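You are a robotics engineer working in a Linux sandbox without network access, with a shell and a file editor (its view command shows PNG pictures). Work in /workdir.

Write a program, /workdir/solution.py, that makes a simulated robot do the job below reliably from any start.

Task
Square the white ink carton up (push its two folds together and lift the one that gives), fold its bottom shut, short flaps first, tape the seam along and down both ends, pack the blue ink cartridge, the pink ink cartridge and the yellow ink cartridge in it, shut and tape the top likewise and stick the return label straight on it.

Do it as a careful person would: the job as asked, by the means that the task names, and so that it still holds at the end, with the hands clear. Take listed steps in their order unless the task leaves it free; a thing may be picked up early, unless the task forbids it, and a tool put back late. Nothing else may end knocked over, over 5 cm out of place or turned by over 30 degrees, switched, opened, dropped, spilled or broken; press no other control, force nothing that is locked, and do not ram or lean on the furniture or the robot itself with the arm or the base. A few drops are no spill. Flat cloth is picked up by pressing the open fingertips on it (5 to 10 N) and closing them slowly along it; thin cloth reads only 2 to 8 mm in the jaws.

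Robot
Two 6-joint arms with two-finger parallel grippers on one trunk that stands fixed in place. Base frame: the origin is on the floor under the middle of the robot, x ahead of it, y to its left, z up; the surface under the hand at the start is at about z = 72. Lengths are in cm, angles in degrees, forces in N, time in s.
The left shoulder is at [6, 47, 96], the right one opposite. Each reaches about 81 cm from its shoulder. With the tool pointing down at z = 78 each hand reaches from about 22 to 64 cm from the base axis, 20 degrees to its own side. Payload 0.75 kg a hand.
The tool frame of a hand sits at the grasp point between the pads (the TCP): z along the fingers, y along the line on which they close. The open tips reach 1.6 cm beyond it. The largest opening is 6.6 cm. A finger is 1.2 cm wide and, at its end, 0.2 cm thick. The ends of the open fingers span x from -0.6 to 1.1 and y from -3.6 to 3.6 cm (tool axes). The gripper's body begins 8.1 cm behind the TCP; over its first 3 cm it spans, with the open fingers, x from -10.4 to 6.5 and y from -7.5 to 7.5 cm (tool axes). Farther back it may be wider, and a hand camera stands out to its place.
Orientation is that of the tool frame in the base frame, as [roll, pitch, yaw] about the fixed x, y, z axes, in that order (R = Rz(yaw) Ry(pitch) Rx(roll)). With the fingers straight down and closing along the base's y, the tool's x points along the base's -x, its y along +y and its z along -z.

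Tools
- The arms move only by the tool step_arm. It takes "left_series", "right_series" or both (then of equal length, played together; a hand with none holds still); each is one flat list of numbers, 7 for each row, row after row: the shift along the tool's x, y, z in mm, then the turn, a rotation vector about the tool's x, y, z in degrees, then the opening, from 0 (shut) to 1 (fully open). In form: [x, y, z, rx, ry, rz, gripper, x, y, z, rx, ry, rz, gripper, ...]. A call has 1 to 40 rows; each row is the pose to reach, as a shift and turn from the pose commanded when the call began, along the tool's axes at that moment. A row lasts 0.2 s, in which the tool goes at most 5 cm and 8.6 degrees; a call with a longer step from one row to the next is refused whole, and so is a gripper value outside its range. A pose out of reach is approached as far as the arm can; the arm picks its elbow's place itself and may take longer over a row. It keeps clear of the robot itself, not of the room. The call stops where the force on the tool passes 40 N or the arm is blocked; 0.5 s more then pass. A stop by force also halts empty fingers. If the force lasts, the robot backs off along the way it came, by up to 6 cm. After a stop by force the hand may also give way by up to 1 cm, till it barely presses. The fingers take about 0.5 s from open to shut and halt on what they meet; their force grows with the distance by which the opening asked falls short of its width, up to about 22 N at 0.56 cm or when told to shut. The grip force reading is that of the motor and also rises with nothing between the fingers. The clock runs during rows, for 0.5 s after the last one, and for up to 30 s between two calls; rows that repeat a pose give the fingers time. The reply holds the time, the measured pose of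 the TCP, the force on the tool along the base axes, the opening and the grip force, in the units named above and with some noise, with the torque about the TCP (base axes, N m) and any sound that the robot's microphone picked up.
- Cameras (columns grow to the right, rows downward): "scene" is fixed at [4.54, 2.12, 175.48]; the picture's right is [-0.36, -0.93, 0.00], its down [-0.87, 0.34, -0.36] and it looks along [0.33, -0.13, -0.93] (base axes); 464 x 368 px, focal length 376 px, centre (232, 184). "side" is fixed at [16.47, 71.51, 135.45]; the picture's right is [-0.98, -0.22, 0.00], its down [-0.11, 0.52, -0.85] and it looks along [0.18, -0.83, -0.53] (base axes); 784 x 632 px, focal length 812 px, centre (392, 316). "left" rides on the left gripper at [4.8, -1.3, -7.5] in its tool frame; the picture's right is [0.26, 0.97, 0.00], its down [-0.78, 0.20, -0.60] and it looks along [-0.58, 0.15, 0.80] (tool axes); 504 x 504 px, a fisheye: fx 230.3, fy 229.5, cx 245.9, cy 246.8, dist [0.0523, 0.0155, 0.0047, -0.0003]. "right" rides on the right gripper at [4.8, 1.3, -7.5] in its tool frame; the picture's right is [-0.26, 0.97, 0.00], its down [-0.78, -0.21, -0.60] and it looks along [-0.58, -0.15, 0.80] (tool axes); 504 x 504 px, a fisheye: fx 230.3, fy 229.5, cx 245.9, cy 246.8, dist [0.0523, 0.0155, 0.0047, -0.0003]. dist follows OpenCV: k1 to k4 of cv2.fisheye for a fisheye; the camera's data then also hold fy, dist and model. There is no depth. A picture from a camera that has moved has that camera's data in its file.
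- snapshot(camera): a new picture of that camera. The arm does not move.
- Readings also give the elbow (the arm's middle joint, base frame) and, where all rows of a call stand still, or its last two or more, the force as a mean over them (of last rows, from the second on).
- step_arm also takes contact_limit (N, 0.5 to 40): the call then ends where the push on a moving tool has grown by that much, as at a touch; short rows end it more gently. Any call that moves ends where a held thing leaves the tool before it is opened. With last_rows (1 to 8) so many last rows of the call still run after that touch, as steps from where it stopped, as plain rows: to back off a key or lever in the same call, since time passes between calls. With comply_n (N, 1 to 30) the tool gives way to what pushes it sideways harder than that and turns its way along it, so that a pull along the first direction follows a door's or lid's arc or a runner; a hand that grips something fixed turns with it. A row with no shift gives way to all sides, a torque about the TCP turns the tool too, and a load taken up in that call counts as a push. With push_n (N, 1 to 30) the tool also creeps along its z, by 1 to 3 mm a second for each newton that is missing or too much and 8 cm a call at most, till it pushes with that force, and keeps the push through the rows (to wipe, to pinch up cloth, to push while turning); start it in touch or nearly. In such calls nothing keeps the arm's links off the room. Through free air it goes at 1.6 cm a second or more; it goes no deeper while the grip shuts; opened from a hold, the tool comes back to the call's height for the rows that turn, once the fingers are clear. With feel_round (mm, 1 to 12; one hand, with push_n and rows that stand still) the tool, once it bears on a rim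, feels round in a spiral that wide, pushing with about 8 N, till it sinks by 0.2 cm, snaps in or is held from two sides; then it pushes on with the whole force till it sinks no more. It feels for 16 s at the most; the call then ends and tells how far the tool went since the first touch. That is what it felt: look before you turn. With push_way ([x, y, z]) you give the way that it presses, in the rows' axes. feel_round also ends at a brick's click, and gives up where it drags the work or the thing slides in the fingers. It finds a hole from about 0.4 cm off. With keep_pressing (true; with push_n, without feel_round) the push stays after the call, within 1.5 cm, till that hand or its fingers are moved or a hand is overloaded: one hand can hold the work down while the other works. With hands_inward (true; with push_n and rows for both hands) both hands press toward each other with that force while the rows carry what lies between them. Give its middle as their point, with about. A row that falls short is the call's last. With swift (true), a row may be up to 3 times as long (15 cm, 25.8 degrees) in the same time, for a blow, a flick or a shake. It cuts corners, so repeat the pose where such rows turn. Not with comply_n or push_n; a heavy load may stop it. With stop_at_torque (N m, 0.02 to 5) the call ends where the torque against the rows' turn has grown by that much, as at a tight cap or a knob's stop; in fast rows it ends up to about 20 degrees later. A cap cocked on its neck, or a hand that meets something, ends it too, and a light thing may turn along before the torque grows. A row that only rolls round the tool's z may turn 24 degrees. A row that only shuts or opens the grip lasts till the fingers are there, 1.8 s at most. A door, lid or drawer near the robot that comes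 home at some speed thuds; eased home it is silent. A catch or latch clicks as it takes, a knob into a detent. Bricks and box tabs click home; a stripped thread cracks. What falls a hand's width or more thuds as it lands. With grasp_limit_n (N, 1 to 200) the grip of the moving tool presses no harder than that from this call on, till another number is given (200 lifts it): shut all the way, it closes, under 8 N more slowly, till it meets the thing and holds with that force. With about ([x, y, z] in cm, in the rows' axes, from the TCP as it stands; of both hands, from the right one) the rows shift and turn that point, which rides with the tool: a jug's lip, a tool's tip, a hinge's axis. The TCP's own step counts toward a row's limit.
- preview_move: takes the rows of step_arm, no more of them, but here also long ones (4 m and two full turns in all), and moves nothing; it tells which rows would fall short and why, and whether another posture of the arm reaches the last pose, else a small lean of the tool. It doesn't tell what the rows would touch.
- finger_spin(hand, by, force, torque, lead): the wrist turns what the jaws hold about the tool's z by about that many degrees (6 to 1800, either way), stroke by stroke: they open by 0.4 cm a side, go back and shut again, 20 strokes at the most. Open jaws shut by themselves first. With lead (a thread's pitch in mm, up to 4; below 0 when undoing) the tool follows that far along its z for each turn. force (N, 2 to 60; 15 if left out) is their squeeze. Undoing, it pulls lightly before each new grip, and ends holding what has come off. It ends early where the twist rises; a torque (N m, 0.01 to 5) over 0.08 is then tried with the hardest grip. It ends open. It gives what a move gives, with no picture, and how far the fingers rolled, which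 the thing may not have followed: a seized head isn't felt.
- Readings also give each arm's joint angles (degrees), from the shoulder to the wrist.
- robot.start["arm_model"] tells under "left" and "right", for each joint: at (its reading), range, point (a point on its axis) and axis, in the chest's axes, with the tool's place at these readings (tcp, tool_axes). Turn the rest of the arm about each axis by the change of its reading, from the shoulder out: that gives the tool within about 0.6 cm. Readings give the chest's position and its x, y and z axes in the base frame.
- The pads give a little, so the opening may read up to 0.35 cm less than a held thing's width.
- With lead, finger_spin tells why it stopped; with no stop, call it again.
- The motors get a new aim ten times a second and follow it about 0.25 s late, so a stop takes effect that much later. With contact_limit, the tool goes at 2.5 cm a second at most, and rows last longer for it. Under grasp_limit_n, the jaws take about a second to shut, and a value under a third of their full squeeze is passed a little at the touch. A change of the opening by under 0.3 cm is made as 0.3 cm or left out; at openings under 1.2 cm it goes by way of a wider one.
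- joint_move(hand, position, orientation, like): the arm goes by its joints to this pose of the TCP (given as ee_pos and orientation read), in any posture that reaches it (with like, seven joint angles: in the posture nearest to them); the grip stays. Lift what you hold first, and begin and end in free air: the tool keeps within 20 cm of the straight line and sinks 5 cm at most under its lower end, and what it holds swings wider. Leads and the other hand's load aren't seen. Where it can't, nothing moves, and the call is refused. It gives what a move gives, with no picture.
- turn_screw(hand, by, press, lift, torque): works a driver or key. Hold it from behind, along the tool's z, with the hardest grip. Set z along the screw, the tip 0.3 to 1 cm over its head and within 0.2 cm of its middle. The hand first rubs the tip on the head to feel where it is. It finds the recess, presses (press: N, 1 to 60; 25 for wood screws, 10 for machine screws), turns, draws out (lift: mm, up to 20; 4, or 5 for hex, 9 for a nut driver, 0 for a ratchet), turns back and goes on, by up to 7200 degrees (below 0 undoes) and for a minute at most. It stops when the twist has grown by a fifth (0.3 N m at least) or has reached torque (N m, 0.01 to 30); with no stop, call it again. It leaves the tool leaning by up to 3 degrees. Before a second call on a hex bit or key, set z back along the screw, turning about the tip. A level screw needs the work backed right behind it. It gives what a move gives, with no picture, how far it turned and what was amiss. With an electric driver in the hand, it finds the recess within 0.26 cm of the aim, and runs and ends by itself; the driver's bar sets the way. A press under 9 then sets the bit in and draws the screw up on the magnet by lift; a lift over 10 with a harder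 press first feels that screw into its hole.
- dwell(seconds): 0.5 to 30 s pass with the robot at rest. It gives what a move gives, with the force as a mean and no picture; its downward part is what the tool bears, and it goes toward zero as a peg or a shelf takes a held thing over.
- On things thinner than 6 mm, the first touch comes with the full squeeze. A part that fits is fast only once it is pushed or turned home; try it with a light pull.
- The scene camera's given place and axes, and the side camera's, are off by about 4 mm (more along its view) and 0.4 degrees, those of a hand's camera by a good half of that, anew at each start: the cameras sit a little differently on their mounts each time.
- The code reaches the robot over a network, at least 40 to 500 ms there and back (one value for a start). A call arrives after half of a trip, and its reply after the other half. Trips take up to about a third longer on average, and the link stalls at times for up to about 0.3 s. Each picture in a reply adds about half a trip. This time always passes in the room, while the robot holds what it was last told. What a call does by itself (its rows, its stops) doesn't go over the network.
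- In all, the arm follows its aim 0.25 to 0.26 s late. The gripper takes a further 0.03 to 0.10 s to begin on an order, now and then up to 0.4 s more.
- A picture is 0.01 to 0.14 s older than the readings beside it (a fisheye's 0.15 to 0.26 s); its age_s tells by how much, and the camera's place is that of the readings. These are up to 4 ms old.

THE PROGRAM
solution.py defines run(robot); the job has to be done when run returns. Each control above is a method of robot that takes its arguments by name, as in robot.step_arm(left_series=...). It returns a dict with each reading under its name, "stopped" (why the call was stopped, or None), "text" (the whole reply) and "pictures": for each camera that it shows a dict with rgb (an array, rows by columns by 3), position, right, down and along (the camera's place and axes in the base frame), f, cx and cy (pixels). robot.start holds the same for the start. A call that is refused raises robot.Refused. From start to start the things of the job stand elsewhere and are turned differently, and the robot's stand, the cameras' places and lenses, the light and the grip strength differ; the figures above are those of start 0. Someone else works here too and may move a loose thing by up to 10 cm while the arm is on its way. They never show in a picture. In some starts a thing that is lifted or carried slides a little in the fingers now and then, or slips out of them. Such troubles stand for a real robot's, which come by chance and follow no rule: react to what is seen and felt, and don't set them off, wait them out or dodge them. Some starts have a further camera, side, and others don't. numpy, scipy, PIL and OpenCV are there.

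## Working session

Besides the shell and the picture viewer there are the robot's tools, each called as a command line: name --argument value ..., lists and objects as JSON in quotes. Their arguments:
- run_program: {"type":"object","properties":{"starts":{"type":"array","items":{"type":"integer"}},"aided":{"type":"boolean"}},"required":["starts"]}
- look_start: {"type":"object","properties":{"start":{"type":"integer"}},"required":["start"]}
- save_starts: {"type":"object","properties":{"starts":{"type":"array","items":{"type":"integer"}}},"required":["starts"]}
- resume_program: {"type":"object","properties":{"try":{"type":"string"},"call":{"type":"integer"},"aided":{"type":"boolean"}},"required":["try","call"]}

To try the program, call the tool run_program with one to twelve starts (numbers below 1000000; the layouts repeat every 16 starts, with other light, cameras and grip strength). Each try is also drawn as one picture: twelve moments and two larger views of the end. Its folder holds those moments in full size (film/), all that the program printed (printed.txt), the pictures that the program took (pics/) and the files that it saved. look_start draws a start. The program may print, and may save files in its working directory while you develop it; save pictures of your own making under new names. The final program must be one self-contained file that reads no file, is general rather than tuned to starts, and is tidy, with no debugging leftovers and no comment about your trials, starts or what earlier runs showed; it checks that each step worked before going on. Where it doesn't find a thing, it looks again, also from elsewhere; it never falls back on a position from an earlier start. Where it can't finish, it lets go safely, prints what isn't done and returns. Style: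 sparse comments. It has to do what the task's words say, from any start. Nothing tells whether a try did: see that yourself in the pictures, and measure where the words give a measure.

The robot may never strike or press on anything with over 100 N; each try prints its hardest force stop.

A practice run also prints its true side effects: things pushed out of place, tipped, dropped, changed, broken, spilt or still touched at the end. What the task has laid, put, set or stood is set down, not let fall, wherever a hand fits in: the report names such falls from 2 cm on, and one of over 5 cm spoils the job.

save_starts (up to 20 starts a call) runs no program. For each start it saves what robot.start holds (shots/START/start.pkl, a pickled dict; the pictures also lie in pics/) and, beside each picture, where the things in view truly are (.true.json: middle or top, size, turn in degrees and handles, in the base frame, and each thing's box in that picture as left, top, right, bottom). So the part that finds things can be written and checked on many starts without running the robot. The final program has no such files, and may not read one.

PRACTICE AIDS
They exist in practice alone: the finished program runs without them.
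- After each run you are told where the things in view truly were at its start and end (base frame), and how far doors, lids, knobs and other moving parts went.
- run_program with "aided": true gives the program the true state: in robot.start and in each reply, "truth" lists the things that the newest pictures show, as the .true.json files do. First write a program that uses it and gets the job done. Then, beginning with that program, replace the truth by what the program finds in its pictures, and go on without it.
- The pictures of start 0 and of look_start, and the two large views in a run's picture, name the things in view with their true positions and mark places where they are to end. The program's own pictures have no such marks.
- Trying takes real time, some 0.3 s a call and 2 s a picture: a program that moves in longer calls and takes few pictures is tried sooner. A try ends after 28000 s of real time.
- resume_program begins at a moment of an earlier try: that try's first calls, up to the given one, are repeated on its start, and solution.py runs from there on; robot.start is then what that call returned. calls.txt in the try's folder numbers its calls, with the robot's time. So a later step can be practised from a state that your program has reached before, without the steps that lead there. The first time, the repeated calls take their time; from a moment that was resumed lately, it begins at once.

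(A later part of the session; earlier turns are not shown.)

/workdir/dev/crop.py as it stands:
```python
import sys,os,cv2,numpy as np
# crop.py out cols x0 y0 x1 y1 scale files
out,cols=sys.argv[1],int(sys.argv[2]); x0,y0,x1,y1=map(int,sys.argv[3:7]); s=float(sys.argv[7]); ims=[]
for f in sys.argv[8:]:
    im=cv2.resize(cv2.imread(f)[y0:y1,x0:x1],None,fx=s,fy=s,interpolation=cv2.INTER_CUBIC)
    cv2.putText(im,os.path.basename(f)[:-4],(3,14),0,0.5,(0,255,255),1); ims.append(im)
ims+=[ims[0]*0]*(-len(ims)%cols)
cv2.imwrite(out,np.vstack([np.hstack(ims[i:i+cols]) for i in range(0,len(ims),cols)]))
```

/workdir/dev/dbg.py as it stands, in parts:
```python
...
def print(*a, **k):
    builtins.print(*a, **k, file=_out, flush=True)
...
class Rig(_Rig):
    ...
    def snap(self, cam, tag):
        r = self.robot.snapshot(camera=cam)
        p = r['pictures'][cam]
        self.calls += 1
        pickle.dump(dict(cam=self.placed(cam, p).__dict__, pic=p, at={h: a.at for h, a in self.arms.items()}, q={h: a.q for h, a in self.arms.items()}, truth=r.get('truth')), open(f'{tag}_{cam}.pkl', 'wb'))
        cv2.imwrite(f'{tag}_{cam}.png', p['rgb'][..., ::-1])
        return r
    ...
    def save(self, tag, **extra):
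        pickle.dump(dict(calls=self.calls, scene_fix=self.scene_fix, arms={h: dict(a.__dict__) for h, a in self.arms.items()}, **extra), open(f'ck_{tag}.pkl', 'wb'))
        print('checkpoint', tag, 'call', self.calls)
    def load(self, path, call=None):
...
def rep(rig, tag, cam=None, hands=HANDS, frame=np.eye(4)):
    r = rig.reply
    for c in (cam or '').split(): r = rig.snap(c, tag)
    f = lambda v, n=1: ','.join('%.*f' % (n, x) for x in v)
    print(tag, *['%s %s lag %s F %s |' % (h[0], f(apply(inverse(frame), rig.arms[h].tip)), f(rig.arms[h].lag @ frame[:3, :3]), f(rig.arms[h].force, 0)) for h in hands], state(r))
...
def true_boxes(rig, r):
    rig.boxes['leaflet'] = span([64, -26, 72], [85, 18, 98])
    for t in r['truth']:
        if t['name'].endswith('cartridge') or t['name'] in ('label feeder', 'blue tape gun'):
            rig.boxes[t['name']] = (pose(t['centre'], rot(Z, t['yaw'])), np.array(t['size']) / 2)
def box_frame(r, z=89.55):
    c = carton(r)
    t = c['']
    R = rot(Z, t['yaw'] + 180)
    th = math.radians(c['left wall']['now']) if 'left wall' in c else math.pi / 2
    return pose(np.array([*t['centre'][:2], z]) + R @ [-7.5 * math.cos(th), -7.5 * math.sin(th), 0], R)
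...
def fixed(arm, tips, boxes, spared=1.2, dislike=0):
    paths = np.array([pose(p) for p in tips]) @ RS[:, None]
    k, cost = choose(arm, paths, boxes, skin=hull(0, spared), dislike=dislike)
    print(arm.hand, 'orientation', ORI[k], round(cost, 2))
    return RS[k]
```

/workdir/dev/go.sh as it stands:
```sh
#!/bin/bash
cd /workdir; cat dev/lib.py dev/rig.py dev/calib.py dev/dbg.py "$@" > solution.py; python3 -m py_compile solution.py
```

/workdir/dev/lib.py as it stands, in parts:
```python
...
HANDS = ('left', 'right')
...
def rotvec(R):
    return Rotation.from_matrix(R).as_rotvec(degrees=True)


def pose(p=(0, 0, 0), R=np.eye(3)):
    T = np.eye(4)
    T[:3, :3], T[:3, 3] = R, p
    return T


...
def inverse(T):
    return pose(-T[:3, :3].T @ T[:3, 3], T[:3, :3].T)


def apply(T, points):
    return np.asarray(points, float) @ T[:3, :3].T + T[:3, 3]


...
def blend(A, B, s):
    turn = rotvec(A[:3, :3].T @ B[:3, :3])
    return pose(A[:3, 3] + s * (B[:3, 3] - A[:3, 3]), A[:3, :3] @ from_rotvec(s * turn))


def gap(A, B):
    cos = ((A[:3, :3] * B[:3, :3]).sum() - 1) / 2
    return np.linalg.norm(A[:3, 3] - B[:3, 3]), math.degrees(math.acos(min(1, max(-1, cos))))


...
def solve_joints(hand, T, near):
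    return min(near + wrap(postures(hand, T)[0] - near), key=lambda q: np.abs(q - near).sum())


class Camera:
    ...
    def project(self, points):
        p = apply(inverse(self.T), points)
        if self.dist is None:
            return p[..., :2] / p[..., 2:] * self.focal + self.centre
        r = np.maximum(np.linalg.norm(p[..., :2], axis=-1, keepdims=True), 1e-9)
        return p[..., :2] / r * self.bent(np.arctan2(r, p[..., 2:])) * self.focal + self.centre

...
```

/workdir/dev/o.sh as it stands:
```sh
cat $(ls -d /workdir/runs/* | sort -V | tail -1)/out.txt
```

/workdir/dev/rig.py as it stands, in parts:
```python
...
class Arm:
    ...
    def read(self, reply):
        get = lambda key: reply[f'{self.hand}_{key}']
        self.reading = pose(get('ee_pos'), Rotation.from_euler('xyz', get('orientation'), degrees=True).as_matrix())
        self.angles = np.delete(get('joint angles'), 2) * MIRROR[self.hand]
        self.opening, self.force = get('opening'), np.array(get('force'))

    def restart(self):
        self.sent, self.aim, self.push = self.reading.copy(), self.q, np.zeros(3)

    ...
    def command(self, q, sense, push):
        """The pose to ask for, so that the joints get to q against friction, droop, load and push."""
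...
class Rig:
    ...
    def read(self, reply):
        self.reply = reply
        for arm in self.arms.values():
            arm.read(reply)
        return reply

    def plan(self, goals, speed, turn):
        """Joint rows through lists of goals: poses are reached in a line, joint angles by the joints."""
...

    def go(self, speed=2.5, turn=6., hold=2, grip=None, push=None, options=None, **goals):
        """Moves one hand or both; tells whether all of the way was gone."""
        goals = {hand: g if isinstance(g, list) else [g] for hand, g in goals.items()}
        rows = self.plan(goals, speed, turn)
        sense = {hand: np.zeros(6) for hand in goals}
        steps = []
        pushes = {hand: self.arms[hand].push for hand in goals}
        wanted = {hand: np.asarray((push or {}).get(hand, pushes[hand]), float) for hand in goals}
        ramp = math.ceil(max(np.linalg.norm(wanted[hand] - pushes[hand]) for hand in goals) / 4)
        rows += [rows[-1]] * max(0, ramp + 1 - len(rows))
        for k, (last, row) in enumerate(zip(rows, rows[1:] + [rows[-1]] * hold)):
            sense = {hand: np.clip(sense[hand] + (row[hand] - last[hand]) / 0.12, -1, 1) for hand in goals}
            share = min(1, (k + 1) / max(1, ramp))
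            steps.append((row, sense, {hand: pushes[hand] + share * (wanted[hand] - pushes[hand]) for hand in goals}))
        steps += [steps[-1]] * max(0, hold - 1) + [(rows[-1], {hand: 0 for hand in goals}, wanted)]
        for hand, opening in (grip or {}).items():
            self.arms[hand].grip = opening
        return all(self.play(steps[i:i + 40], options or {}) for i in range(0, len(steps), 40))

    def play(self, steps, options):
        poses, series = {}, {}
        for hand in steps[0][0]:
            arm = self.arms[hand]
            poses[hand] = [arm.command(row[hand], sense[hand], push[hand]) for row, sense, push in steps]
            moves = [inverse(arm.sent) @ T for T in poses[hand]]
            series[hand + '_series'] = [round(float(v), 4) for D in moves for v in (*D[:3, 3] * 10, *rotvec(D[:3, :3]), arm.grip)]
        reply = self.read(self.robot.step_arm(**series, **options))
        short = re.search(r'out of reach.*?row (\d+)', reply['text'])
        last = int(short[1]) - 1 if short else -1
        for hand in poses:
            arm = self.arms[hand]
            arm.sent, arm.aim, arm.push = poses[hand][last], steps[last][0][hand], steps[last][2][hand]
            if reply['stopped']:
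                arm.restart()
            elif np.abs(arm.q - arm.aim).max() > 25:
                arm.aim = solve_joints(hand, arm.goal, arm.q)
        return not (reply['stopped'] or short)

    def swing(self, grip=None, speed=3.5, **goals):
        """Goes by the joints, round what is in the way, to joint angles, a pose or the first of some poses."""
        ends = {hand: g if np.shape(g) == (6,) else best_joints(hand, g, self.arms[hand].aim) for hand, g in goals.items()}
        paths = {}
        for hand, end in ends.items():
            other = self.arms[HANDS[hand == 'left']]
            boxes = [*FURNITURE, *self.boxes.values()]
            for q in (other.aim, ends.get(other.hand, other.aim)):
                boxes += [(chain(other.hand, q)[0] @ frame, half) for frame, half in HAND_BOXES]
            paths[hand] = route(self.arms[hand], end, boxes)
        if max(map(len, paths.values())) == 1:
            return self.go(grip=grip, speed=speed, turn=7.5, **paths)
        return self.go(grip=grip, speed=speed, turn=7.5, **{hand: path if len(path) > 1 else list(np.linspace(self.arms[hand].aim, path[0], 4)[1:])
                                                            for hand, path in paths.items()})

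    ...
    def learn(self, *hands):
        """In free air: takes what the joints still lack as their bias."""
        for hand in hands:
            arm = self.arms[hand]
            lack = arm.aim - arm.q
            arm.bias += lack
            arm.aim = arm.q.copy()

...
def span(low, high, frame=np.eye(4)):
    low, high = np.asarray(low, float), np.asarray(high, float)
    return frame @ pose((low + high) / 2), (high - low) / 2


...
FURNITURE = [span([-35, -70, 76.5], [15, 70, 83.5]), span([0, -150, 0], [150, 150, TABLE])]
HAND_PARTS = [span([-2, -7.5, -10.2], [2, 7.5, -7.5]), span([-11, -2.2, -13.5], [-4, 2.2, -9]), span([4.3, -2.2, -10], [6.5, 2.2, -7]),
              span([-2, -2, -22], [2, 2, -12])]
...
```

resume_program --try "037_start11" --call 121 --aided true

```text
start 11: the program ran to its end; ended at 249 s after 24 calls; force stops 0; side effects: none; picture: runs/038_start11/film.png
truly, at the start (base frame, cm): blue ink cartridge middle [34.3, -34.0, 74.6], turned 3.0 degrees; white ink carton inside top [43.3, 0.0, 79.8], turned -90.0 degrees; pink ink cartridge middle [56.4, -33.7, 74.6], turned -82.0 degrees; yellow ink cartridge middle [47.7, -34.0, 74.6], turned 2.0 degrees; return label middle [55.3, 25.5, 79.5], turned -90.0 degrees; white ink carton left bottom flap middle [39.3, 3.5, 72.8], turned to 0.0 degrees (shut 90.0, open 0.0); white ink carton front bottom flap middle [38.9, 0.0, 72.2], turned to 0.0 degrees (shut 90.0, open 0.0); white ink carton left wall middle [47.8, 3.5, 72.8], turned to 2.0 degrees (shut 90.0, open 0.0); white ink carton right bottom flap middle [39.3, -18.5, 72.4], turned to -0.0 degrees (shut 90.0, open 0.0); white ink carton back bottom flap middle [38.9, -15.0, 73.1], turned to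 0.0 degrees (shut 90.0, open 0.0); white ink carton left top flap middle [56.3, 3.5, 72.8], turned to 0.0 degrees (shut 90.0, open 0.0); white ink carton right wall middle [47.8, -18.5, 72.4], turned to 2.0 degrees (shut 90.0, open 0.0); white ink carton back wall middle [47.8, -15.0, 73.1], turned to 178.0 degrees (shut 90.0, open 0.0); white ink carton front top flap middle [56.7, 0.0, 72.2], turned to 0.0 degrees (shut 90.0, open 0.0); blue tape gun middle [51.2, -47.3, 74.9], turned -2.0 degrees; label feeder middle [57.9, 25.5, 75.7], turned -90.0 degrees
truly, at the end (base frame, cm): white ink carton middle [31.3, 2.3, 84.6], turned -126.0 degrees; blue ink cartridge middle [34.3, -34.0, 74.6], turned 3.0 degrees; white ink carton inside top [37.5, -2.2, 89.1], turned -126.0 degrees; pink ink cartridge middle [56.4, -33.7, 74.6], turned -82.0 degrees; yellow ink cartridge middle [48.2, -34.0, 74.6], turned -1.0 degrees; return label middle [55.3, 25.5, 79.5], turned -90.0 degrees; white ink carton left bottom flap middle [42.1, 4.2, 91.8], turned to 50.0 degrees (shut 90.0, open 0.0); white ink carton right bottom flap middle [32.9, -8.7, 90.6], turned to 70.2 degrees (shut 90.0, open 0.0); white ink carton front bottom flap middle [31.3, 2.3, 93.5], turned to 0.1 degrees (shut 90.0, open 0.0); white ink carton back bottom flap middle [43.2, -7.3, 93.5], turned to 0.4 degrees (shut 90.0, open 0.0); white ink carton right wall middle [30.7, -11.5, 84.6], turned to 87.4 degrees (shut 90.0, open 0.0); white ink carton left wall middle [43.9, 6.5, 84.6], turned to 87.4 degrees (shut 90.0, open 0.0); white ink carton back wall middle [43.3, -7.3, 84.6], turned to 92.6 degrees (shut 90.0, open 0.0); white ink carton right top flap middle [30.7, -11.5, 76.2], turned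 to 0.4 degrees (shut 90.0, open 0.0); white ink carton left top flap middle [43.9, 6.5, 76.2], turned to -0.6 degrees (shut 90.0, open 0.0); white ink carton front top flap middle [31.3, 2.3, 75.8], turned to -0.0 degrees (shut 90.0, open 0.0)
truly, parts that move: white ink carton left bottom flap turns from 90 (shut) to 0 (open) degrees: 0 at the start, 0 to 90.7 on the way, 50 at the end; white ink carton front bottom flap turns from 90 (shut) to 0 (open) degrees: 0 at the start, -0.1 to 0.2 on the way, 0.1 at the end; white ink carton left wall turns from 90 (shut) to 0 (open) degrees: 2 at the start, 2 to 135 on the way, 87.4 at the end; white ink carton right bottom flap turns from 90 (shut) to 0 (open) degrees: -0 at the start, -0 to 128.7 on the way, 70.2 at the end; white ink carton back bottom flap turns from 90 (shut) to 0 (open) degrees: 0 at the start, -2.3 to 0.4 on the way, 0.4 at the end; white ink carton left top flap turns from 90 (shut) to 0 (open) degrees: 0 at the start, -0.6 to 0.1 on the way, -0.6 at the end; white ink carton right wall turns from 90 (shut) to 0 (open) degrees: 2 at the start, 2 to 135 on the way, 87.4 at the end; white ink carton back wall turns from 90 (shut) to 0 (open) degrees: 178 at the start, 45 to 178 on the way, 92.6 at the end
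```

```bash
cd /workdir; dev/o.sh
```

```text
[[ 0.59 -0.81  0.   37.28]
 [ 0.81  0.59  0.   -2.14]
 [ 0.    0.    1.   89.55]
 [ 0.    0.    0.    1.  ]]
left orientation (-90, 10, -150) 1.75
right orientation (60, 10, -120) 1.2
pre l 16.5,0.1,4.7 lag 0.0,-0.0,0.1 F 2,-1,1 | r -15.8,-0.3,4.7 lag -0.0,-0.0,0.0 F 0,-1,-1 |  C=[30.9, 1.8, 84.6]/-126/90 lt=-1 LW=94
a0 l 11.4,-0.2,4.9 lag -0.6,0.2,-0.2 F 6,-2,2 | r -11.0,0.1,4.6 lag 0.2,-0.1,0.1 F 0,-1,1 |  C=[31.1, 2.2, 84.7]/-127/90 lb=6 lt=-1 LW=92 rb=10
a30 l 9.5,-0.3,4.6 lag -1.0,0.3,-0.6 F 1,4,0 | r -8.9,0.1,3.9 lag 0.4,-0.1,0.2 F -2,-4,2 |  C=[31.2, 2.3, 84.6]/-127/90 lb=28 lt=-1 LW=92 rb=34
a60 l 7.6,-0.4,2.8 lag -0.8,0.4,-0.5 F 4,-0,4 | r -7.0,0.2,2.4 lag 0.2,-0.2,-0.0 F -3,-4,1 |  C=[31.2, 2.4, 84.6]/-127/90 lb=56 lt=-1 LW=92 rb=61
a90 l 6.7,-0.3,0.9 lag -0.5,0.3,-0.9 F -3,7,-0 | r -6.3,0.2,0.4 lag 0.1,-0.2,-0.4 F -3,-3,0 |  C=[31.1, 2.4, 84.6]/-127/90 lb=79 lt=-1 LW=91 rb=85
back l 5.0,-0.1,4.2 lag -0.2,0.1,-0.7 F 1,0,1 | r -5.1,0.2,3.4 lag 0.3,-0.2,0.1 F -1,-2,-1 |  C=[31.2, 2.5, 84.6]/-127/90 lb=56 lt=-1 LW=91 rb=62
a90 l 5.7,-0.1,0.8 lag 0.4,0.1,-0.8 F -4,3,2 | r -6.0,0.1,0.6 lag -0.2,-0.1,-0.6 F 2,3,3 |  C=[31.3, 2.6, 84.6]/-127/90 lb=81 lt=-1 LW=90 rb=83
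a110 l 5.8,-0.2,-0.0 lag 0.6,0.2,-1.6 F 1,-4,13 | r -6.2,0.0,-1.2 lag -0.3,-0.0,-0.4 F 3,4,2 |  C=[31.3, 2.5, 84.6]/-127/90 lb=91 lt=-1 LW=90 rb=107
a132 l 5.8,-0.6,0.2 lag 1.6,0.6,-3.4 F -6,-2,18 | r -7.1,-0.0,-2.6 lag -0.3,0.0,-0.6 F 3,4,4 |  C=[31.5, 2.4, 84.6]/-127/90 ft=-1 lb=88 lt=-1 LW=90 rb=129
up l 6.2,-0.0,9.2 lag -0.0,0.0,-0.2 F -2,2,-2 | r -6.2,-0.0,9.0 lag 0.0,0.0,-0.0 F 2,3,1 |  C=[31.3, 2.3, 84.6]/-126/90 lb=50 lt=-1 LW=87 rb=70
later l 6.1,-0.1,9.5 lag 0.0,0.1,-0.5 F -1,2,-1 | r -6.2,-0.0,9.1 lag 0.1,0.0,-0.1 F 0,0,-0 |  C=[31.3, 2.3, 84.6]/-126/90 lb=50 lt=-1 LW=87 rb=70
checkpoint short call 145
```

```bash
cd /workdir; r=runs/038_start11; python3 dev/crop.py v/a.png 2 150 60 650 500 1.4 $r/a132_side.png $r/up_side.png
```

```text
(no output)
```

View /workdir/v/a.png

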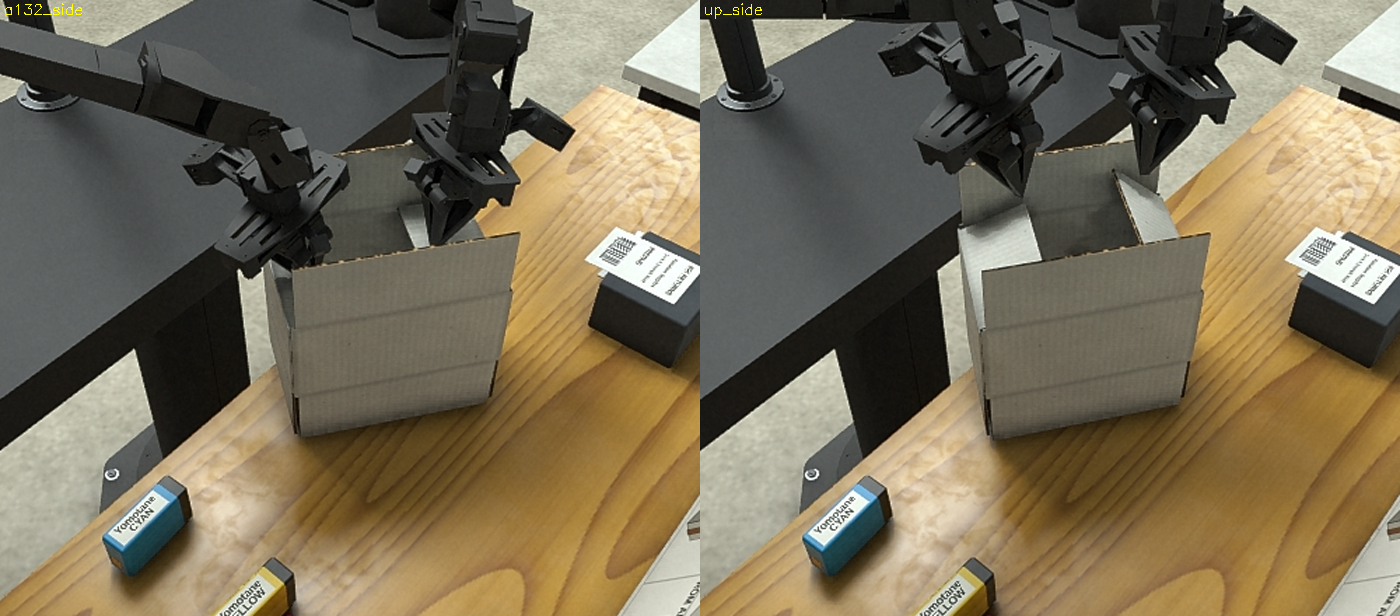

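```bash
cd /workdir; cat > dev/ov.py <<'E'
import sys,pickle
exec(open('/workdir/dev/lib.py').read()+open('/workdir/dev/rig.py').read())
def loadcam(f):
    d=pickle.load(open(f,'rb')); c=Camera.__new__(Camera); c.__dict__.update(d['cam']); return c,d
def drawbox(im,c,box,s,col,o=(0,0)):
    fr,h=box
    P=np.array([[x,y,z] for x in(-1,1) for y in(-1,1) for z in(-1,1)])*h
    U=(c.project(apply(fr,P))+.5-o)*s-.5
    for i in range(8):
        for b in (1,2,4):
            if not i&b: cv2.line(im,tuple(U[i].round().astype(int)),tuple(U[i|b].round().astype(int)),col,1,cv2.LINE_AA)
if __name__=='__main__':
    out=[]
    x0,y0,x1,y1,s=map(int,sys.argv[1:6])
    for f in sys.argv[6:]:
        c,d=loadcam(f)
        im=cv2.resize((255*(c.rgb[y0:y1,x0:x1,::-1]/255)**.6).astype(np.uint8),None,fx=s,fy=s,interpolation=cv2.INTER_CUBIC)
        for h in HANDS:
            for fr,half in HAND_PARTS: drawbox(im,c,(d['at'][h]@fr,half),s,(0,255,0),(x0,y0))
        out.append(im)
    cv2.imwrite('/workdir/v/a.png',np.vstack(out))
E
python3 dev/ov.py 260 60 590 260 4 runs/038_start11/up_side.pkl
```

```text
(no output)
```

View /workdir/v/a.png

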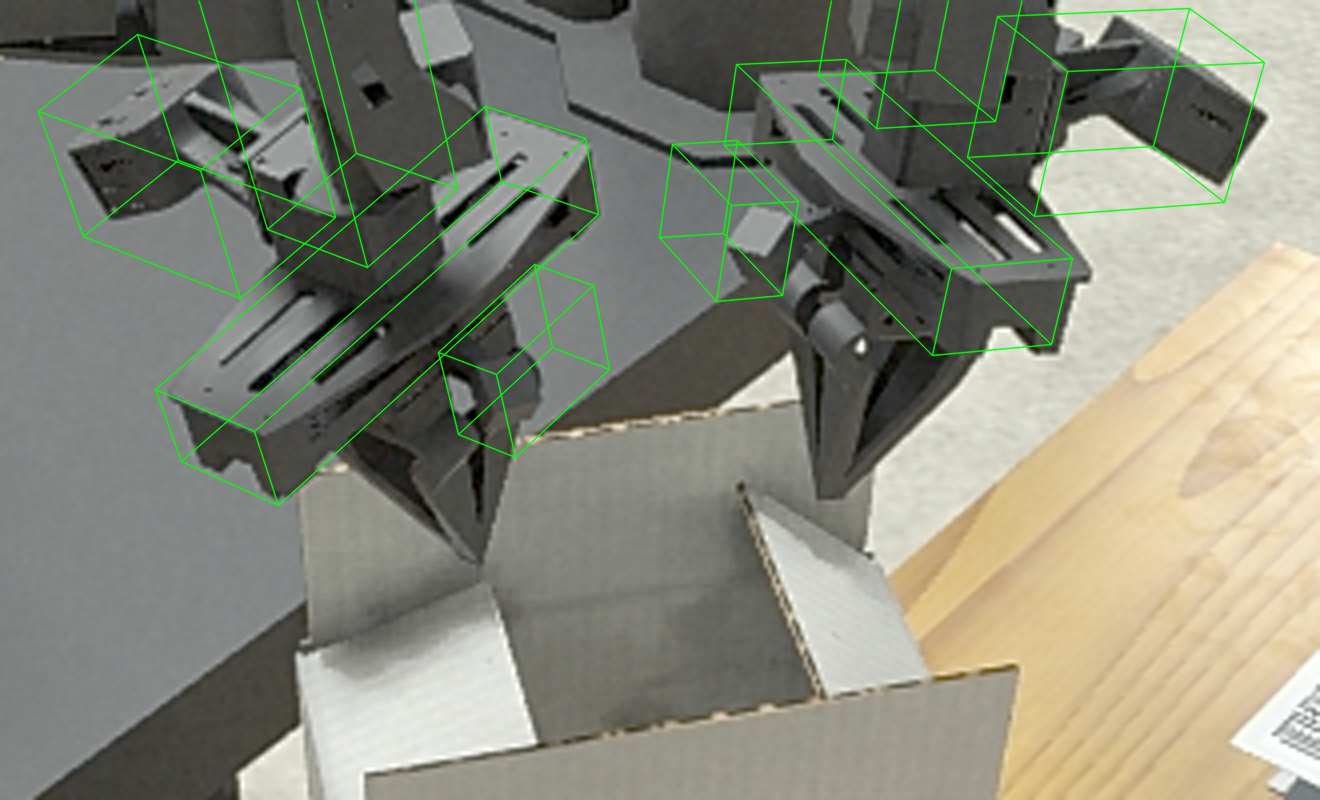

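```bash
cd /workdir; sed -i 's/span(\[-2, -7.5, -10.2\], \[2, 7.5, -7.5\])/span([-2.7, -7.6, -10.2], [2, 7.6, -7.4])/' dev/rig.py
cat > dev/e21.py <<'E'
def run(robot):
    rig = Rig(robot)
    rig.load('038_start11/ck_short.pkl')
    r = rig.snap('scene', 's0')
    true_boxes(rig, r)
    C = box_frame(r, 89.85); print(C)
    def R(t, c='scene'):
        rep(rig, t, c, frame=C)
    rig.boxes['carton'] = span([-11.5, -8, -18], [11.5, 8, 8], C)
    side = {'left': 1, 'right': -1}
    arc = lambda h, a, r=5: apply(C, [0, side[h] * (7.35 - r * math.sin(math.radians(a)) + .3 * math.cos(math.radians(a))), r * math.cos(math.radians(a)) + .2 * math.sin(math.radians(a))])
    G = {h: fixed(rig.arms[h], [arc(h, a) for a in (-40, 0, 45, 90)], [span([-11, -7.5, -18], [11, 7.5, 0], C), span([-30, -side[h] * 20 - 20, -10], [30, -side[h] * 20 + 20, 30], C)], spared=2.4) for h in HANDS}
    P = lambda a, r=5, up=0: {h: pose(arc(h, a, r) + Z * up) @ G[h] for h in HANDS}
    rig.swing(**{h: [P(-45, 7)[h], P(0)[h], P(90)[h]] for h in HANDS}, grip={'left': 0, 'right': 0})
    rig.learn(*HANDS)
    R('pre', 'side')
    for a in (-10, 0, 15, 30, 45, 60, 75, 90, 97):
        rig.go(**P(a), speed=1)
        R('a%d' % a, 'side')
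    rig.save('held')
    rig.go(right=[P(60, 6)['right'], P(30, 12)['right']], speed=1.5); R('up', 'side')
E
dev/go.sh dev/e21.py
```

```text
(no output)
```

resume_program --try "038_start11" --call 145 --aided true

```text
start 11: the program ran to its end; ended at 286 s after 24 calls; force stops 0; side effects: ink carton back bottom is still touched; ink carton front bottom is still touched; picture: runs/039_start11/film.png
truly, at the start (base frame, cm): blue ink cartridge middle [34.3, -34.0, 74.6], turned 3.0 degrees; white ink carton inside top [43.3, 0.0, 79.8], turned -90.0 degrees; pink ink cartridge middle [56.4, -33.7, 74.6], turned -82.0 degrees; yellow ink cartridge middle [47.7, -34.0, 74.6], turned 2.0 degrees; return label middle [55.3, 25.5, 79.5], turned -90.0 degrees; white ink carton left bottom flap middle [39.3, 3.5, 72.8], turned to 0.0 degrees (shut 90.0, open 0.0); white ink carton front bottom flap middle [38.9, 0.0, 72.2], turned to 0.0 degrees (shut 90.0, open 0.0); white ink carton left wall middle [47.8, 3.5, 72.8], turned to 2.0 degrees (shut 90.0, open 0.0); white ink carton right bottom flap middle [39.3, -18.5, 72.4], turned to -0.0 degrees (shut 90.0, open 0.0); white ink carton back bottom flap middle [38.9, -15.0, 73.1], turned to 0.0 degrees (shut 90.0, open 0.0); white ink carton left top flap middle [56.3, 3.5, 72.8], turned to 0.0 degrees (shut 90.0, open 0.0); white ink carton right wall middle [47.8, -18.5, 72.4], turned to 2.0 degrees (shut 90.0, open 0.0); white ink carton back wall middle [47.8, -15.0, 73.1], turned to 178.0 degrees (shut 90.0, open 0.0); white ink carton front top flap middle [56.7, 0.0, 72.2], turned to 0.0 degrees (shut 90.0, open 0.0); blue tape gun middle [51.2, -47.3, 74.9], turned -2.0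 degrees; label feeder middle [57.9, 25.5, 75.7], turned -90.0 degrees
truly, at the end (base frame, cm): white ink carton middle [32.0, -2.3, 84.6], turned -113.0 degrees; blue ink cartridge middle [34.3, -34.0, 74.6], turned 3.0 degrees; white ink carton inside top [38.5, -5.0, 89.9], turned -113.0 degrees; pink ink cartridge middle [56.4, -33.7, 74.6], turned -82.0 degrees; yellow ink cartridge middle [48.2, -34.0, 74.6], turned -1.0 degrees; return label middle [55.3, 25.5, 79.5], turned -90.0 degrees; white ink carton back bottom flap middle [44.8, -8.2, 95.2], turned to 1.8 degrees (shut 90.0, open 0.0); white ink carton front bottom flap middle [31.1, -1.9, 93.4], turned to 1.5 degrees (shut 90.0, open 0.0); white ink carton back wall middle [45.9, -8.6, 86.4], turned to 92.1 degrees (shut 90.0, open 0.0); white ink carton right bottom flap middle [35.5, -12.2, 91.5], turned to 69.6 degrees (shut 90.0, open 0.0); white ink carton left bottom flap middle [41.2, 2.5, 92.6], turned to 49.9 degrees (shut 90.0, open 0.0); white ink carton right wall middle [34.7, -15.8, 85.5], turned to 87.9 degrees (shut 90.0, open 0.0); white ink carton front top flap middle [33.0, -2.7, 75.8], turned to -0.2 degrees (shut 90.0, open 0.0); white ink carton left wall middle [43.3, 4.9, 85.5], turned to 87.9 degrees (shut 90.0, open 0.0); white ink carton back top flap middle [46.8, -9.0, 77.6], turned to 2.1 degrees (shut 90.0, open 0.0); white ink carton right top flap middle [35.6, -16.1, 77.1], turned to 0.4 degrees (shut 90.0, open 0.0)
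truly, parts that move: white ink carton left bottom flap turns from 90 (shut) to 0 (open) degrees: 0 at the start, 0 to 90.7 on the way, 49.9 at the end; white ink carton front bottom flap turns from 90 (shut) to 0 (open) degrees: 0 at the start, -0.1 to 5.3 on the way, 1.5 at the end; white ink carton left wall turns from 90 (shut) to 0 (open) degrees: 2 at the start, 2 to 94.3 on the way, 87.9 at the end; white ink carton right bottom flap turns from 90 (shut) to 0 (open) degrees: -0 at the start, -0 to 128.7 on the way, 69.6 at the end; white ink carton back bottom flap turns from 90 (shut) to 0 (open) degrees: 0 at the start, 0 to 4.7 on the way, 1.8 at the end; white ink carton left top flap turns from 90 (shut) to 0 (open) degrees: 0 at the start, -0.6 to 0 on the way, -0.6 at the end; white ink carton right wall turns from 90 (shut) to 0 (open) degrees: 2 at the start, 2 to 94.3 on the way, 87.9 at the end; white ink carton back wall turns from 90 (shut) to 0 (open) degrees: 178 at the start, 85.7 to 178 on the way, 92.1 at the end
```

```bash
cd /workdir; dev/o.sh
```

```text
[[ 0.59 -0.81  0.   37.16]
 [ 0.81  0.59  0.   -2.38]
 [ 0.    0.    1.   89.85]
 [ 0.    0.    0.    1.  ]]
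left orientation (-30, 30, 150) 0.67
right orientation (105, 45, 90) 0.61
pre l 0.0,12.5,4.9 lag 0.0,-0.0,-0.0 F -1,2,-0 | r 0.1,-12.4,4.7 lag -0.0,-0.0,0.0 F 5,2,1 |  C=[31.3, 2.3, 84.6]/-126/90 bt=1 lb=50 LW=87 rb=70
a-10 l -0.1,8.4,5.0 lag 0.1,0.2,-0.1 F 2,-3,1 | r -0.1,-8.7,5.0 lag 0.1,0.2,-0.1 F 6,3,1 |  C=[31.3, 2.3, 84.6]/-126/90 bt=1 lb=50 LW=87 rb=70
a0 l -0.3,7.8,4.9 lag 0.3,-0.1,0.1 F -2,0,0 | r -0.0,-8.4,5.2 lag 0.0,0.7,-0.2 F 7,0,2 |  C=[31.2, 2.2, 84.6]/-127/90 bb=4 bt=1 fb=3 lb=50 LW=89 rb=70
a15 l -1.0,7.2,4.9 lag 1.0,-0.8,-0.0 F -10,7,1 | r -0.1,-8.8,5.1 lag 0.1,2.5,-0.2 F 14,-5,2 |  C=[31.2, 1.3, 84.6]/-126/90 bb=5 bt=2 fb=4 lb=50 LW=89 rb=70
a30 l -1.8,6.3,4.9 lag 1.8,-1.2,-0.5 F -18,14,5 | r -0.2,-9.6,5.1 lag 0.2,4.5,-0.7 F 17,-11,1 |  C=[31.3, 0.3, 84.6]/-124/90 bb=3 bt=5 fb=5 ft=-1 lb=50 LW=91 rb=70
a45 l -1.9,5.3,4.8 lag 1.9,-1.2,-1.2 F -21,17,10 | r -0.2,-10.7,5.0 lag 0.2,6.7,-1.3 F 23,-13,4 |  C=[32.0, -0.3, 84.6]/-124/90 bb=3 bt=11 fb=5 ft=-6 lb=50 LW=91 rb=70
  !! 160 ['stopped in row 4 (right hand): the arm was blocked (hand on something outside); the commanded pose is now the measured one']
a60 l -2.2,4.8,3.0 lag -0.0,0.0,0.1 F 0,-2,0 | r -0.1,-11.5,4.5 lag 0.0,0.0,0.1 F 2,-0,-1 |  C=[32.7, -0.9, 84.6]/-122/90 bb=4 fb=4 ft=-1 lb=50 LW=90 rb=70
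  !! 162 ['stopped in row 11 (right hand): the arm was blocked (hand on something outside); the commanded pose is now the measured one']
a75 l -2.3,4.2,2.8 lag -0.0,-0.0,0.0 F -1,-3,1 | r -0.2,-12.1,3.7 lag -0.0,0.0,-0.1 F 2,-1,1 |  C=[33.1, -1.3, 84.6]/-121/90 bb=4 bt=3 fb=4 ft=-1 lb=50 LW=90 rb=70
  !! 164 ['stopped in row 11 (right hand): the arm was blocked (hand on something outside); the commanded pose is now the measured one']
a90 l -2.5,4.2,1.0 lag -0.0,0.0,0.0 F -0,-2,-2 | r -0.4,-12.4,2.6 lag 0.0,0.0,0.0 F 4,-0,-1 |  C=[33.2, -1.4, 84.6]/-120/90 bb=3 bt=2 fb=3 ft=-1 lb=50 LW=89 rb=70
  !! 166 ['stopped in row 11 (right hand): the arm was blocked (hand on something outside); the commanded pose is now the measured one']
a97 l -2.6,4.0,0.9 lag 0.0,0.0,-0.0 F -2,3,-0 | r -0.3,-12.5,2.3 lag 0.0,-0.0,-0.1 F 2,-1,0 |  C=[33.3, -1.5, 84.6]/-120/90 bb=3 bt=2 fb=2 ft=-2 lb=50 LW=89 rb=70
checkpoint held call 167
  !! 168 ['stopped in row 9 (right hand): the arm was blocked (hand on something outside); the commanded pose is now the measured one']
up l -4.4,5.3,0.7 lag 1.8,-1.3,0.3 F -1,0,-0 | r -0.2,-10.7,4.7 lag -0.0,-0.0,-0.0 F 4,2,2 |  C=[32.0, -2.3, 84.6]/-113/83 bb=2 bt=2 fb=2 lb=50 LW=88 rb=70
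```

```bash
cd /workdir; cat > dev/e22.py <<'E'
def run(robot):
    rig = Rig(robot)
    rig.load('038_start11/ck_short.pkl')
    r = rig.snap('scene', 's0')
    true_boxes(rig, r)
    C = box_frame(r, 89.35); print(C)
    def R(t, c='scene'):
        rep(rig, t, c, frame=C)
    rig.boxes['carton'] = span([-11.5, -8, -18], [11.5, 8, 8], C)
    side = {'left': 1, 'right': -1}
    arc = lambda h, a, r=4.2: apply(C, [side[h] * (11.15 - r * math.sin(math.radians(a))), 0, .2 + r * math.cos(math.radians(a))])
    boxes = [span([-11, 7.1, -10], [11, 7.5, 7.9], C), span([-11, -7.5, -10], [11, -7.1, 7.9], C), span([-11.3, -7.5, -10], [-11, 7.5, 0], C), span([11, -7.5, -10], [11.3, 7.5, 0], C)]
    G = {h: fixed(rig.arms[h], [arc(h, a) for a in (45, 90, 115)], boxes + [span([-side[h] * 6 - 6, -20, -10], [-side[h] * 6 + 6, 20, 30], C)], 2.4) for h in HANDS}
    P = lambda a, r=4.2, up=0: {h: pose(arc(h, a, r) + Z * up) @ G[h] for h in HANDS}
    rig.swing(**{h: [P(90, up=9)[h], P(115)[h]] for h in HANDS}, grip={'left': 0, 'right': 0})
    rig.learn(*HANDS)
    for k in range(3):
        rig.go(**{h: [P(50, 4.5)[h], P(80)[h], P(112)[h]] for h in HANDS}, speed=1.2)
        R('push%d' % k)
        rig.go(**P(90, up=5), speed=1.5)
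        R('free%d' % k)
    rig.go(**P(90, up=10), speed=1.5)
    R('up', 'side')
    rig.save('short')
E
dev/go.sh dev/e22.py
```

```text
(no output)
```

resume_program --try "038_start11" --call 145 --aided true

```text
start 11: the program crashed; ended at 251 s after 2 calls; force stops 0; side effects: none; picture: runs/040_start11/film.png
truly, at the start (base frame, cm): blue ink cartridge middle [34.3, -34.0, 74.6], turned 3.0 degrees; white ink carton inside top [43.3, 0.0, 79.8], turned -90.0 degrees; pink ink cartridge middle [56.4, -33.7, 74.6], turned -82.0 degrees; yellow ink cartridge middle [47.7, -34.0, 74.6], turned 2.0 degrees; return label middle [55.3, 25.5, 79.5], turned -90.0 degrees; white ink carton left bottom flap middle [39.3, 3.5, 72.8], turned to 0.0 degrees (shut 90.0, open 0.0); white ink carton front bottom flap middle [38.9, 0.0, 72.2], turned to 0.0 degrees (shut 90.0, open 0.0); white ink carton left wall middle [47.8, 3.5, 72.8], turned to 2.0 degrees (shut 90.0, open 0.0); white ink carton right bottom flap middle [39.3, -18.5, 72.4], turned to -0.0 degrees (shut 90.0, open 0.0); white ink carton back bottom flap middle [38.9, -15.0, 73.1], turned to 0.0 degrees (shut 90.0, open 0.0); white ink carton left top flap middle [56.3, 3.5, 72.8], turned to 0.0 degrees (shut 90.0, open 0.0); white ink carton right wall middle [47.8, -18.5, 72.4], turned to 2.0 degrees (shut 90.0, open 0.0); white ink carton back wall middle [47.8, -15.0, 73.1], turned to 178.0 degrees (shut 90.0, open 0.0); white ink carton front top flap middle [56.7, 0.0, 72.2], turned to 0.0 degrees (shut 90.0, open 0.0); blue tape gun middle [51.2, -47.3, 74.9], turned -2.0 degrees; label feeder middle [57.9, 25.5, 75.7], turned -90.0 degrees
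truly, at the end (base frame, cm): white ink carton middle [31.3, 2.3, 84.6], turned -126.0 degrees; blue ink cartridge middle [34.3, -34.0, 74.6], turned 3.0 degrees; white ink carton inside top [37.5, -2.2, 89.1], turned -126.0 degrees; pink ink cartridge middle [56.4, -33.7, 74.6], turned -82.0 degrees; yellow ink cartridge middle [48.2, -34.0, 74.6], turned -1.0 degrees; return label middle [55.3, 25.5, 79.5], turned -90.0 degrees; white ink carton left bottom flap middle [42.1, 4.2, 91.8], turned to 50.0 degrees (shut 90.0, open 0.0); white ink carton right bottom flap middle [32.9, -8.7, 90.6], turned to 70.2 degrees (shut 90.0, open 0.0); white ink carton front bottom flap middle [31.3, 2.3, 93.5], turned to 0.1 degrees (shut 90.0, open 0.0); white ink carton back bottom flap middle [43.2, -7.3, 93.5], turned to 0.4 degrees (shut 90.0, open 0.0); white ink carton right wall middle [30.7, -11.5, 84.6], turned to 87.4 degrees (shut 90.0, open 0.0); white ink carton left wall middle [43.9, 6.5, 84.6], turned to 87.4 degrees (shut 90.0, open 0.0); white ink carton back wall middle [43.3, -7.3, 84.6], turned to 92.6 degrees (shut 90.0, open 0.0); white ink carton right top flap middle [30.7, -11.5, 76.2], turned to 0.4 degrees (shut 90.0, open 0.0); white ink carton left top flap middle [43.9, 6.5, 76.2], turned to -0.6 degrees (shut 90.0, open 0.0); white ink carton front top flap middle [31.3, 2.3, 75.8], turned to -0.0 degrees (shut 90.0, open 0.0)
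truly, parts that move: white ink carton left bottom flap turns from 90 (shut) to 0 (open) degrees: 0 at the start, 0 to 50 on the way, 50 at the end; white ink carton front bottom flap turns from 90 (shut) to 0 (open) degrees: 0 at the start, 0 to 0.1 on the way, 0.1 at the end; white ink carton left wall turns from 90 (shut) to 0 (open) degrees: 2 at the start, 2 to 87.4 on the way, 87.4 at the end; white ink carton right bottom flap turns from 90 (shut) to 0 (open) degrees: -0 at the start, -0 to 70.2 on the way, 70.2 at the end; white ink carton back bottom flap turns from 90 (shut) to 0 (open) degrees: 0 at the start, 0 to 0.4 on the way, 0.4 at the end; white ink carton left top flap turns from 90 (shut) to 0 (open) degrees: 0 at the start, -0.6 to 0 on the way, -0.6 at the end; white ink carton right wall turns from 90 (shut) to 0 (open) degrees: 2 at the start, 2 to 87.4 on the way, 87.4 at the end; white ink carton back wall turns from 90 (shut) to 0 (open) degrees: 178 at the start, 92.6 to 178 on the way, 92.6 at the end
Traceback (most recent call last):
  File "solution.py", line 692, in run
    rig.swing(**{h: [P(90, up=9)[h], P(115)[h]] for h in HANDS}, grip={'left': 0, 'right': 0})
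    ~~~~~~~~~^^^^^^^^^^^^^^^^^^^^^^^^^^^^^^^^^^^^^^^^^^^^^^^^^^^^^^^^^^^^^^^^^^^^^^^^^^^^^^^^^
  File "solution.py", line 347, in swing
    return self.go(grip=grip, speed=speed, turn=7.5, **{hand: path if len(path) > 1 else list(np.linspace(self.arms[hand].aim, path[0], 4)[1:])
           ~~~~~~~^^^^^^^^^^^^^^^^^^^^^^^^^^^^^^^^^^^^^^^^^^^^^^^^^^^^^^^^^^^^^^^^^^^^^^^^^^^^^^^^^^^^^^^^^^^^^^^^^^^^^^^^^^^^^^^^^^^^^^^^^^^^^
  File "solution.py", line 314, in go
    return all(self.play(steps[i:i + 40], options or {}) for i in range(0, len(steps), 40))
  File "solution.py", line 314, in <genexpr>
    return all(self.play(steps[i:i + 40], options or {}) for i in range(0, len(steps), 40))
               ~~~~~~~~~^^^^^^^^^^^^^^^^^^^^^^^^^^^^^^^^
  File "solution.py", line 323, in play
    reply = self.read(self.robot.step_arm(**series, **options))
                      ~~~~~~~~~~~~~~~~~~~^^^^^^^^^^^^^^^^^^^^^
Refused: row 31 steps farther than a row can; nothing moved
```

```bash
cd /workdir; dev/o.sh
```

```text
[[ 0.59 -0.81  0.   37.16]
 [ 0.81  0.59  0.   -2.38]
 [ 0.    0.    1.   89.35]
 [ 0.    0.    0.    1.  ]]
left orientation (-120, 20, 60) 0.89
right orientation (45, 20, -60) 0.68
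```

```bash
cd /workdir; python3 - <<'E'
s=open('dev/rig.py').read()
a=s.index("    def go(self"); b=s.index("    def swing(self")
s=s[:a]+'''    def go(self, speed=2.5, turn=6., hold=2, grip=None, push=None, options=None, **goals):
        """Moves one hand or both; tells whether all of the way was gone."""
        rows = self.plan({hand: g if isinstance(g, list) else [g] for hand, g in goals.items()}, speed, turn)
        arms = [self.arms[hand] for hand in goals]
        changes = [np.asarray((push or {}).get(arm.hand, arm.push), float) - arm.push for arm in arms]
        ramp = max(1, math.ceil(np.linalg.norm(changes, axis=1).max() / 4))
        rows += [rows[-1]] * (max(0, ramp + 1 - len(rows)) + 2 * hold - (hold > 0) + 1)
        senses = np.zeros((len(arms), 6))
        steps = [[(arm.sent, arm.aim, arm.push) for arm in arms]]
        for k, (last, row) in enumerate(zip(rows, rows[1:]), 1):
            senses = np.clip(senses + [(row[hand] - last[hand]) / 0.12 for hand in goals], -1, 1) * (k < len(rows) - 1)
            pushes = [arm.push + change * min(1, k / ramp) for arm, change in zip(arms, changes)]
            step = [(arm.command(row[arm.hand], sense, force), row[arm.hand], force) for arm, sense, force in zip(arms, senses, pushes)]
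            before = steps[-1]
            parts = math.ceil(np.max([np.divide(gap(a[0], b[0]), [4.8, 8.4]) for a, b in zip(before, step)]))
            steps += [[(blend(a[0], b[0], i / parts), *b[1:]) for a, b in zip(before, step)] for i in range(1, parts)] + [step]
        for hand, opening in (grip or {}).items():
            self.arms[hand].grip = opening
        return all(self.play(arms, steps[i:i + 40], options or {}) for i in range(1, len(steps), 40))

    def play(self, arms, steps, options):
        series = {}
        for arm, column in zip(arms, zip(*steps)):
            moves = [inverse(arm.sent) @ T for T, _, _ in column]
            series[arm.hand + '_series'] = [round(float(v), 4) for D in moves for v in (*D[:3, 3] * 10, *rotvec(D[:3, :3]), arm.grip)]
        reply = self.read(self.robot.step_arm(**series, **options))
        short = re.search(r'out of reach.*?row (\\d+)', reply['text'])
        for arm, reached in zip(arms, steps[int(short[1]) - 1 if short else -1]):
            arm.sent, arm.aim, arm.push = reached
            if reply['stopped']:
                arm.restart()
            elif np.abs(arm.q - arm.aim).max() > 25:
                arm.aim = solve_joints(arm.hand, arm.goal, arm.q)
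        return not (reply['stopped'] or short)

'''+s[b:]
open('dev/rig.py','w').write(s)
E
dev/go.sh dev/e22.py
```

```text
(no output)
```

resume_program --try "038_start11" --call 145 --aided true

```text
start 11: the program ran to its end; ended at 281 s after 16 calls; force stops 0; side effects: none; picture: runs/041_start11/film.png
truly, at the start (base frame, cm): blue ink cartridge middle [34.3, -34.0, 74.6], turned 3.0 degrees; white ink carton inside top [43.3, 0.0, 79.8], turned -90.0 degrees; pink ink cartridge middle [56.4, -33.7, 74.6], turned -82.0 degrees; yellow ink cartridge middle [47.7, -34.0, 74.6], turned 2.0 degrees; return label middle [55.3, 25.5, 79.5], turned -90.0 degrees; white ink carton left bottom flap middle [39.3, 3.5, 72.8], turned to 0.0 degrees (shut 90.0, open 0.0); white ink carton front bottom flap middle [38.9, 0.0, 72.2], turned to 0.0 degrees (shut 90.0, open 0.0); white ink carton left wall middle [47.8, 3.5, 72.8], turned to 2.0 degrees (shut 90.0, open 0.0); white ink carton right bottom flap middle [39.3, -18.5, 72.4], turned to -0.0 degrees (shut 90.0, open 0.0); white ink carton back bottom flap middle [38.9, -15.0, 73.1], turned to 0.0 degrees (shut 90.0, open 0.0); white ink carton left top flap middle [56.3, 3.5, 72.8], turned to 0.0 degrees (shut 90.0, open 0.0); white ink carton right wall middle [47.8, -18.5, 72.4], turned to 2.0 degrees (shut 90.0, open 0.0); white ink carton back wall middle [47.8, -15.0, 73.1], turned to 178.0 degrees (shut 90.0, open 0.0); white ink carton front top flap middle [56.7, 0.0, 72.2], turned to 0.0 degrees (shut 90.0, open 0.0); blue tape gun middle [51.2, -47.3, 74.9], turned -2.0 degrees; label feeder middle [57.9, 25.5, 75.7], turned -90.0 degrees
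truly, at the end (base frame, cm): white ink carton middle [31.2, 2.2, 84.6], turned -126.0 degrees; blue ink cartridge middle [34.3, -34.0, 74.6], turned 3.0 degrees; white ink carton inside top [37.4, -2.3, 89.1], turned -126.0 degrees; pink ink cartridge middle [56.4, -33.7, 74.6], turned -82.0 degrees; yellow ink cartridge middle [48.2, -34.0, 74.6], turned -1.0 degrees; return label middle [55.3, 25.5, 79.5], turned -90.0 degrees; white ink carton left bottom flap middle [41.6, 3.8, 91.0], turned to 64.4 degrees (shut 90.0, open 0.0); white ink carton right bottom flap middle [32.8, -8.8, 90.6], turned to 69.8 degrees (shut 90.0, open 0.0); white ink carton front bottom flap middle [31.2, 2.2, 93.5], turned to 0.0 degrees (shut 90.0, open 0.0); white ink carton back bottom flap middle [43.2, -7.4, 93.5], turned to 0.1 degrees (shut 90.0, open 0.0); white ink carton left wall middle [43.8, 6.5, 84.6], turned to 87.3 degrees (shut 90.0, open 0.0); white ink carton right wall middle [30.6, -11.6, 84.6], turned to 87.3 degrees (shut 90.0, open 0.0); white ink carton back wall middle [43.2, -7.4, 84.6], turned to 92.7 degrees (shut 90.0, open 0.0); white ink carton left top flap middle [43.8, 6.5, 76.2], turned to -0.6 degrees (shut 90.0, open 0.0); white ink carton right top flap middle [30.6, -11.6, 76.2], turned to 0.4 degrees (shut 90.0, open 0.0); white ink carton front top flap middle [31.2, 2.2, 75.8], turned to 0.3 degrees (shut 90.0, open 0.0)
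truly, parts that move: white ink carton left bottom flap turns from 90 (shut) to 0 (open) degrees: 0 at the start, 0 to 112.5 on the way, 64.4 at the end; white ink carton front bottom flap turns from 90 (shut) to 0 (open) degrees: 0 at the start, 0 to 0.1 on the way, 0 at the end; white ink carton left wall turns from 90 (shut) to 0 (open) degrees: 2 at the start, 2 to 87.4 on the way, 87.3 at the end; white ink carton right bottom flap turns from 90 (shut) to 0 (open) degrees: -0 at the start, -0 to 110.8 on the way, 69.8 at the end; white ink carton back bottom flap turns from 90 (shut) to 0 (open) degrees: 0 at the start, 0 to 0.4 on the way, 0.1 at the end; white ink carton left top flap turns from 90 (shut) to 0 (open) degrees: 0 at the start, -0.6 to 0 on the way, -0.6 at the end; white ink carton right wall turns from 90 (shut) to 0 (open) degrees: 2 at the start, 2 to 87.4 on the way, 87.3 at the end; white ink carton back wall turns from 90 (shut) to 0 (open) degrees: 178 at the start, 92.6 to 178 on the way, 92.7 at the end
```

```bash
cd /workdir; dev/o.sh
```

```text
[[ 0.59 -0.81  0.   37.16]
 [ 0.81  0.59  0.   -2.38]
 [ 0.    0.    1.   89.35]
 [ 0.    0.    0.    1.  ]]
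left orientation (-120, 20, 60) 0.89
right orientation (45, 20, -60) 0.68
push0 l 7.1,-0.0,-1.0 lag 0.2,0.0,-0.4 F -1,0,4 | r -7.1,-0.2,-1.0 lag -0.2,0.2,-0.4 F 2,1,3 |  C=[31.3, 2.3, 84.6]/-126/90 lb=109 lt=-1 LW=87 rb=111
free0 l 7.0,-0.0,4.9 lag -0.0,0.0,0.3 F -3,2,-2 | r -7.0,-0.1,5.3 lag 0.0,0.1,-0.1 F 1,1,0 |  C=[31.2, 2.2, 84.6]/-126/90 lb=58 lt=-1 LW=87 rb=72
push1 l 7.0,-0.0,-1.2 lag 0.3,0.0,-0.2 F -5,3,2 | r -7.1,-0.2,-1.0 lag -0.2,0.2,-0.4 F 2,1,2 |  C=[31.2, 2.2, 84.6]/-126/90 lb=112 lt=-1 LW=87 rb=110
free1 l 6.9,0.0,5.1 lag 0.1,-0.0,0.1 F -2,2,-2 | r -7.0,-0.1,5.2 lag 0.1,0.1,-0.0 F -0,0,-2 |  C=[31.2, 2.2, 84.6]/-126/90 lb=62 lt=-1 LW=87 rb=70
push2 l 7.2,-0.1,-1.1 lag 0.1,0.1,-0.2 F 5,-4,4 | r -7.2,-0.1,-0.9 lag -0.1,0.1,-0.4 F 1,2,1 |  C=[31.2, 2.2, 84.6]/-126/90 lb=112 lt=-1 LW=87 rb=109
free2 l 7.0,0.1,4.9 lag -0.1,-0.1,0.3 F 6,-5,2 | r -7.0,-0.1,5.3 lag 0.1,0.1,-0.1 F 1,2,-0 |  C=[31.2, 2.2, 84.6]/-126/90 lb=64 lt=-1 LW=87 rb=70
up l 7.1,-0.0,10.0 lag -0.1,0.0,0.2 F -3,2,-2 | r -7.0,-0.1,10.2 lag 0.0,0.1,-0.0 F 1,2,0 |  C=[31.2, 2.2, 84.6]/-126/90 lb=64 lt=-1 LW=87 rb=70
checkpoint short call 161
```

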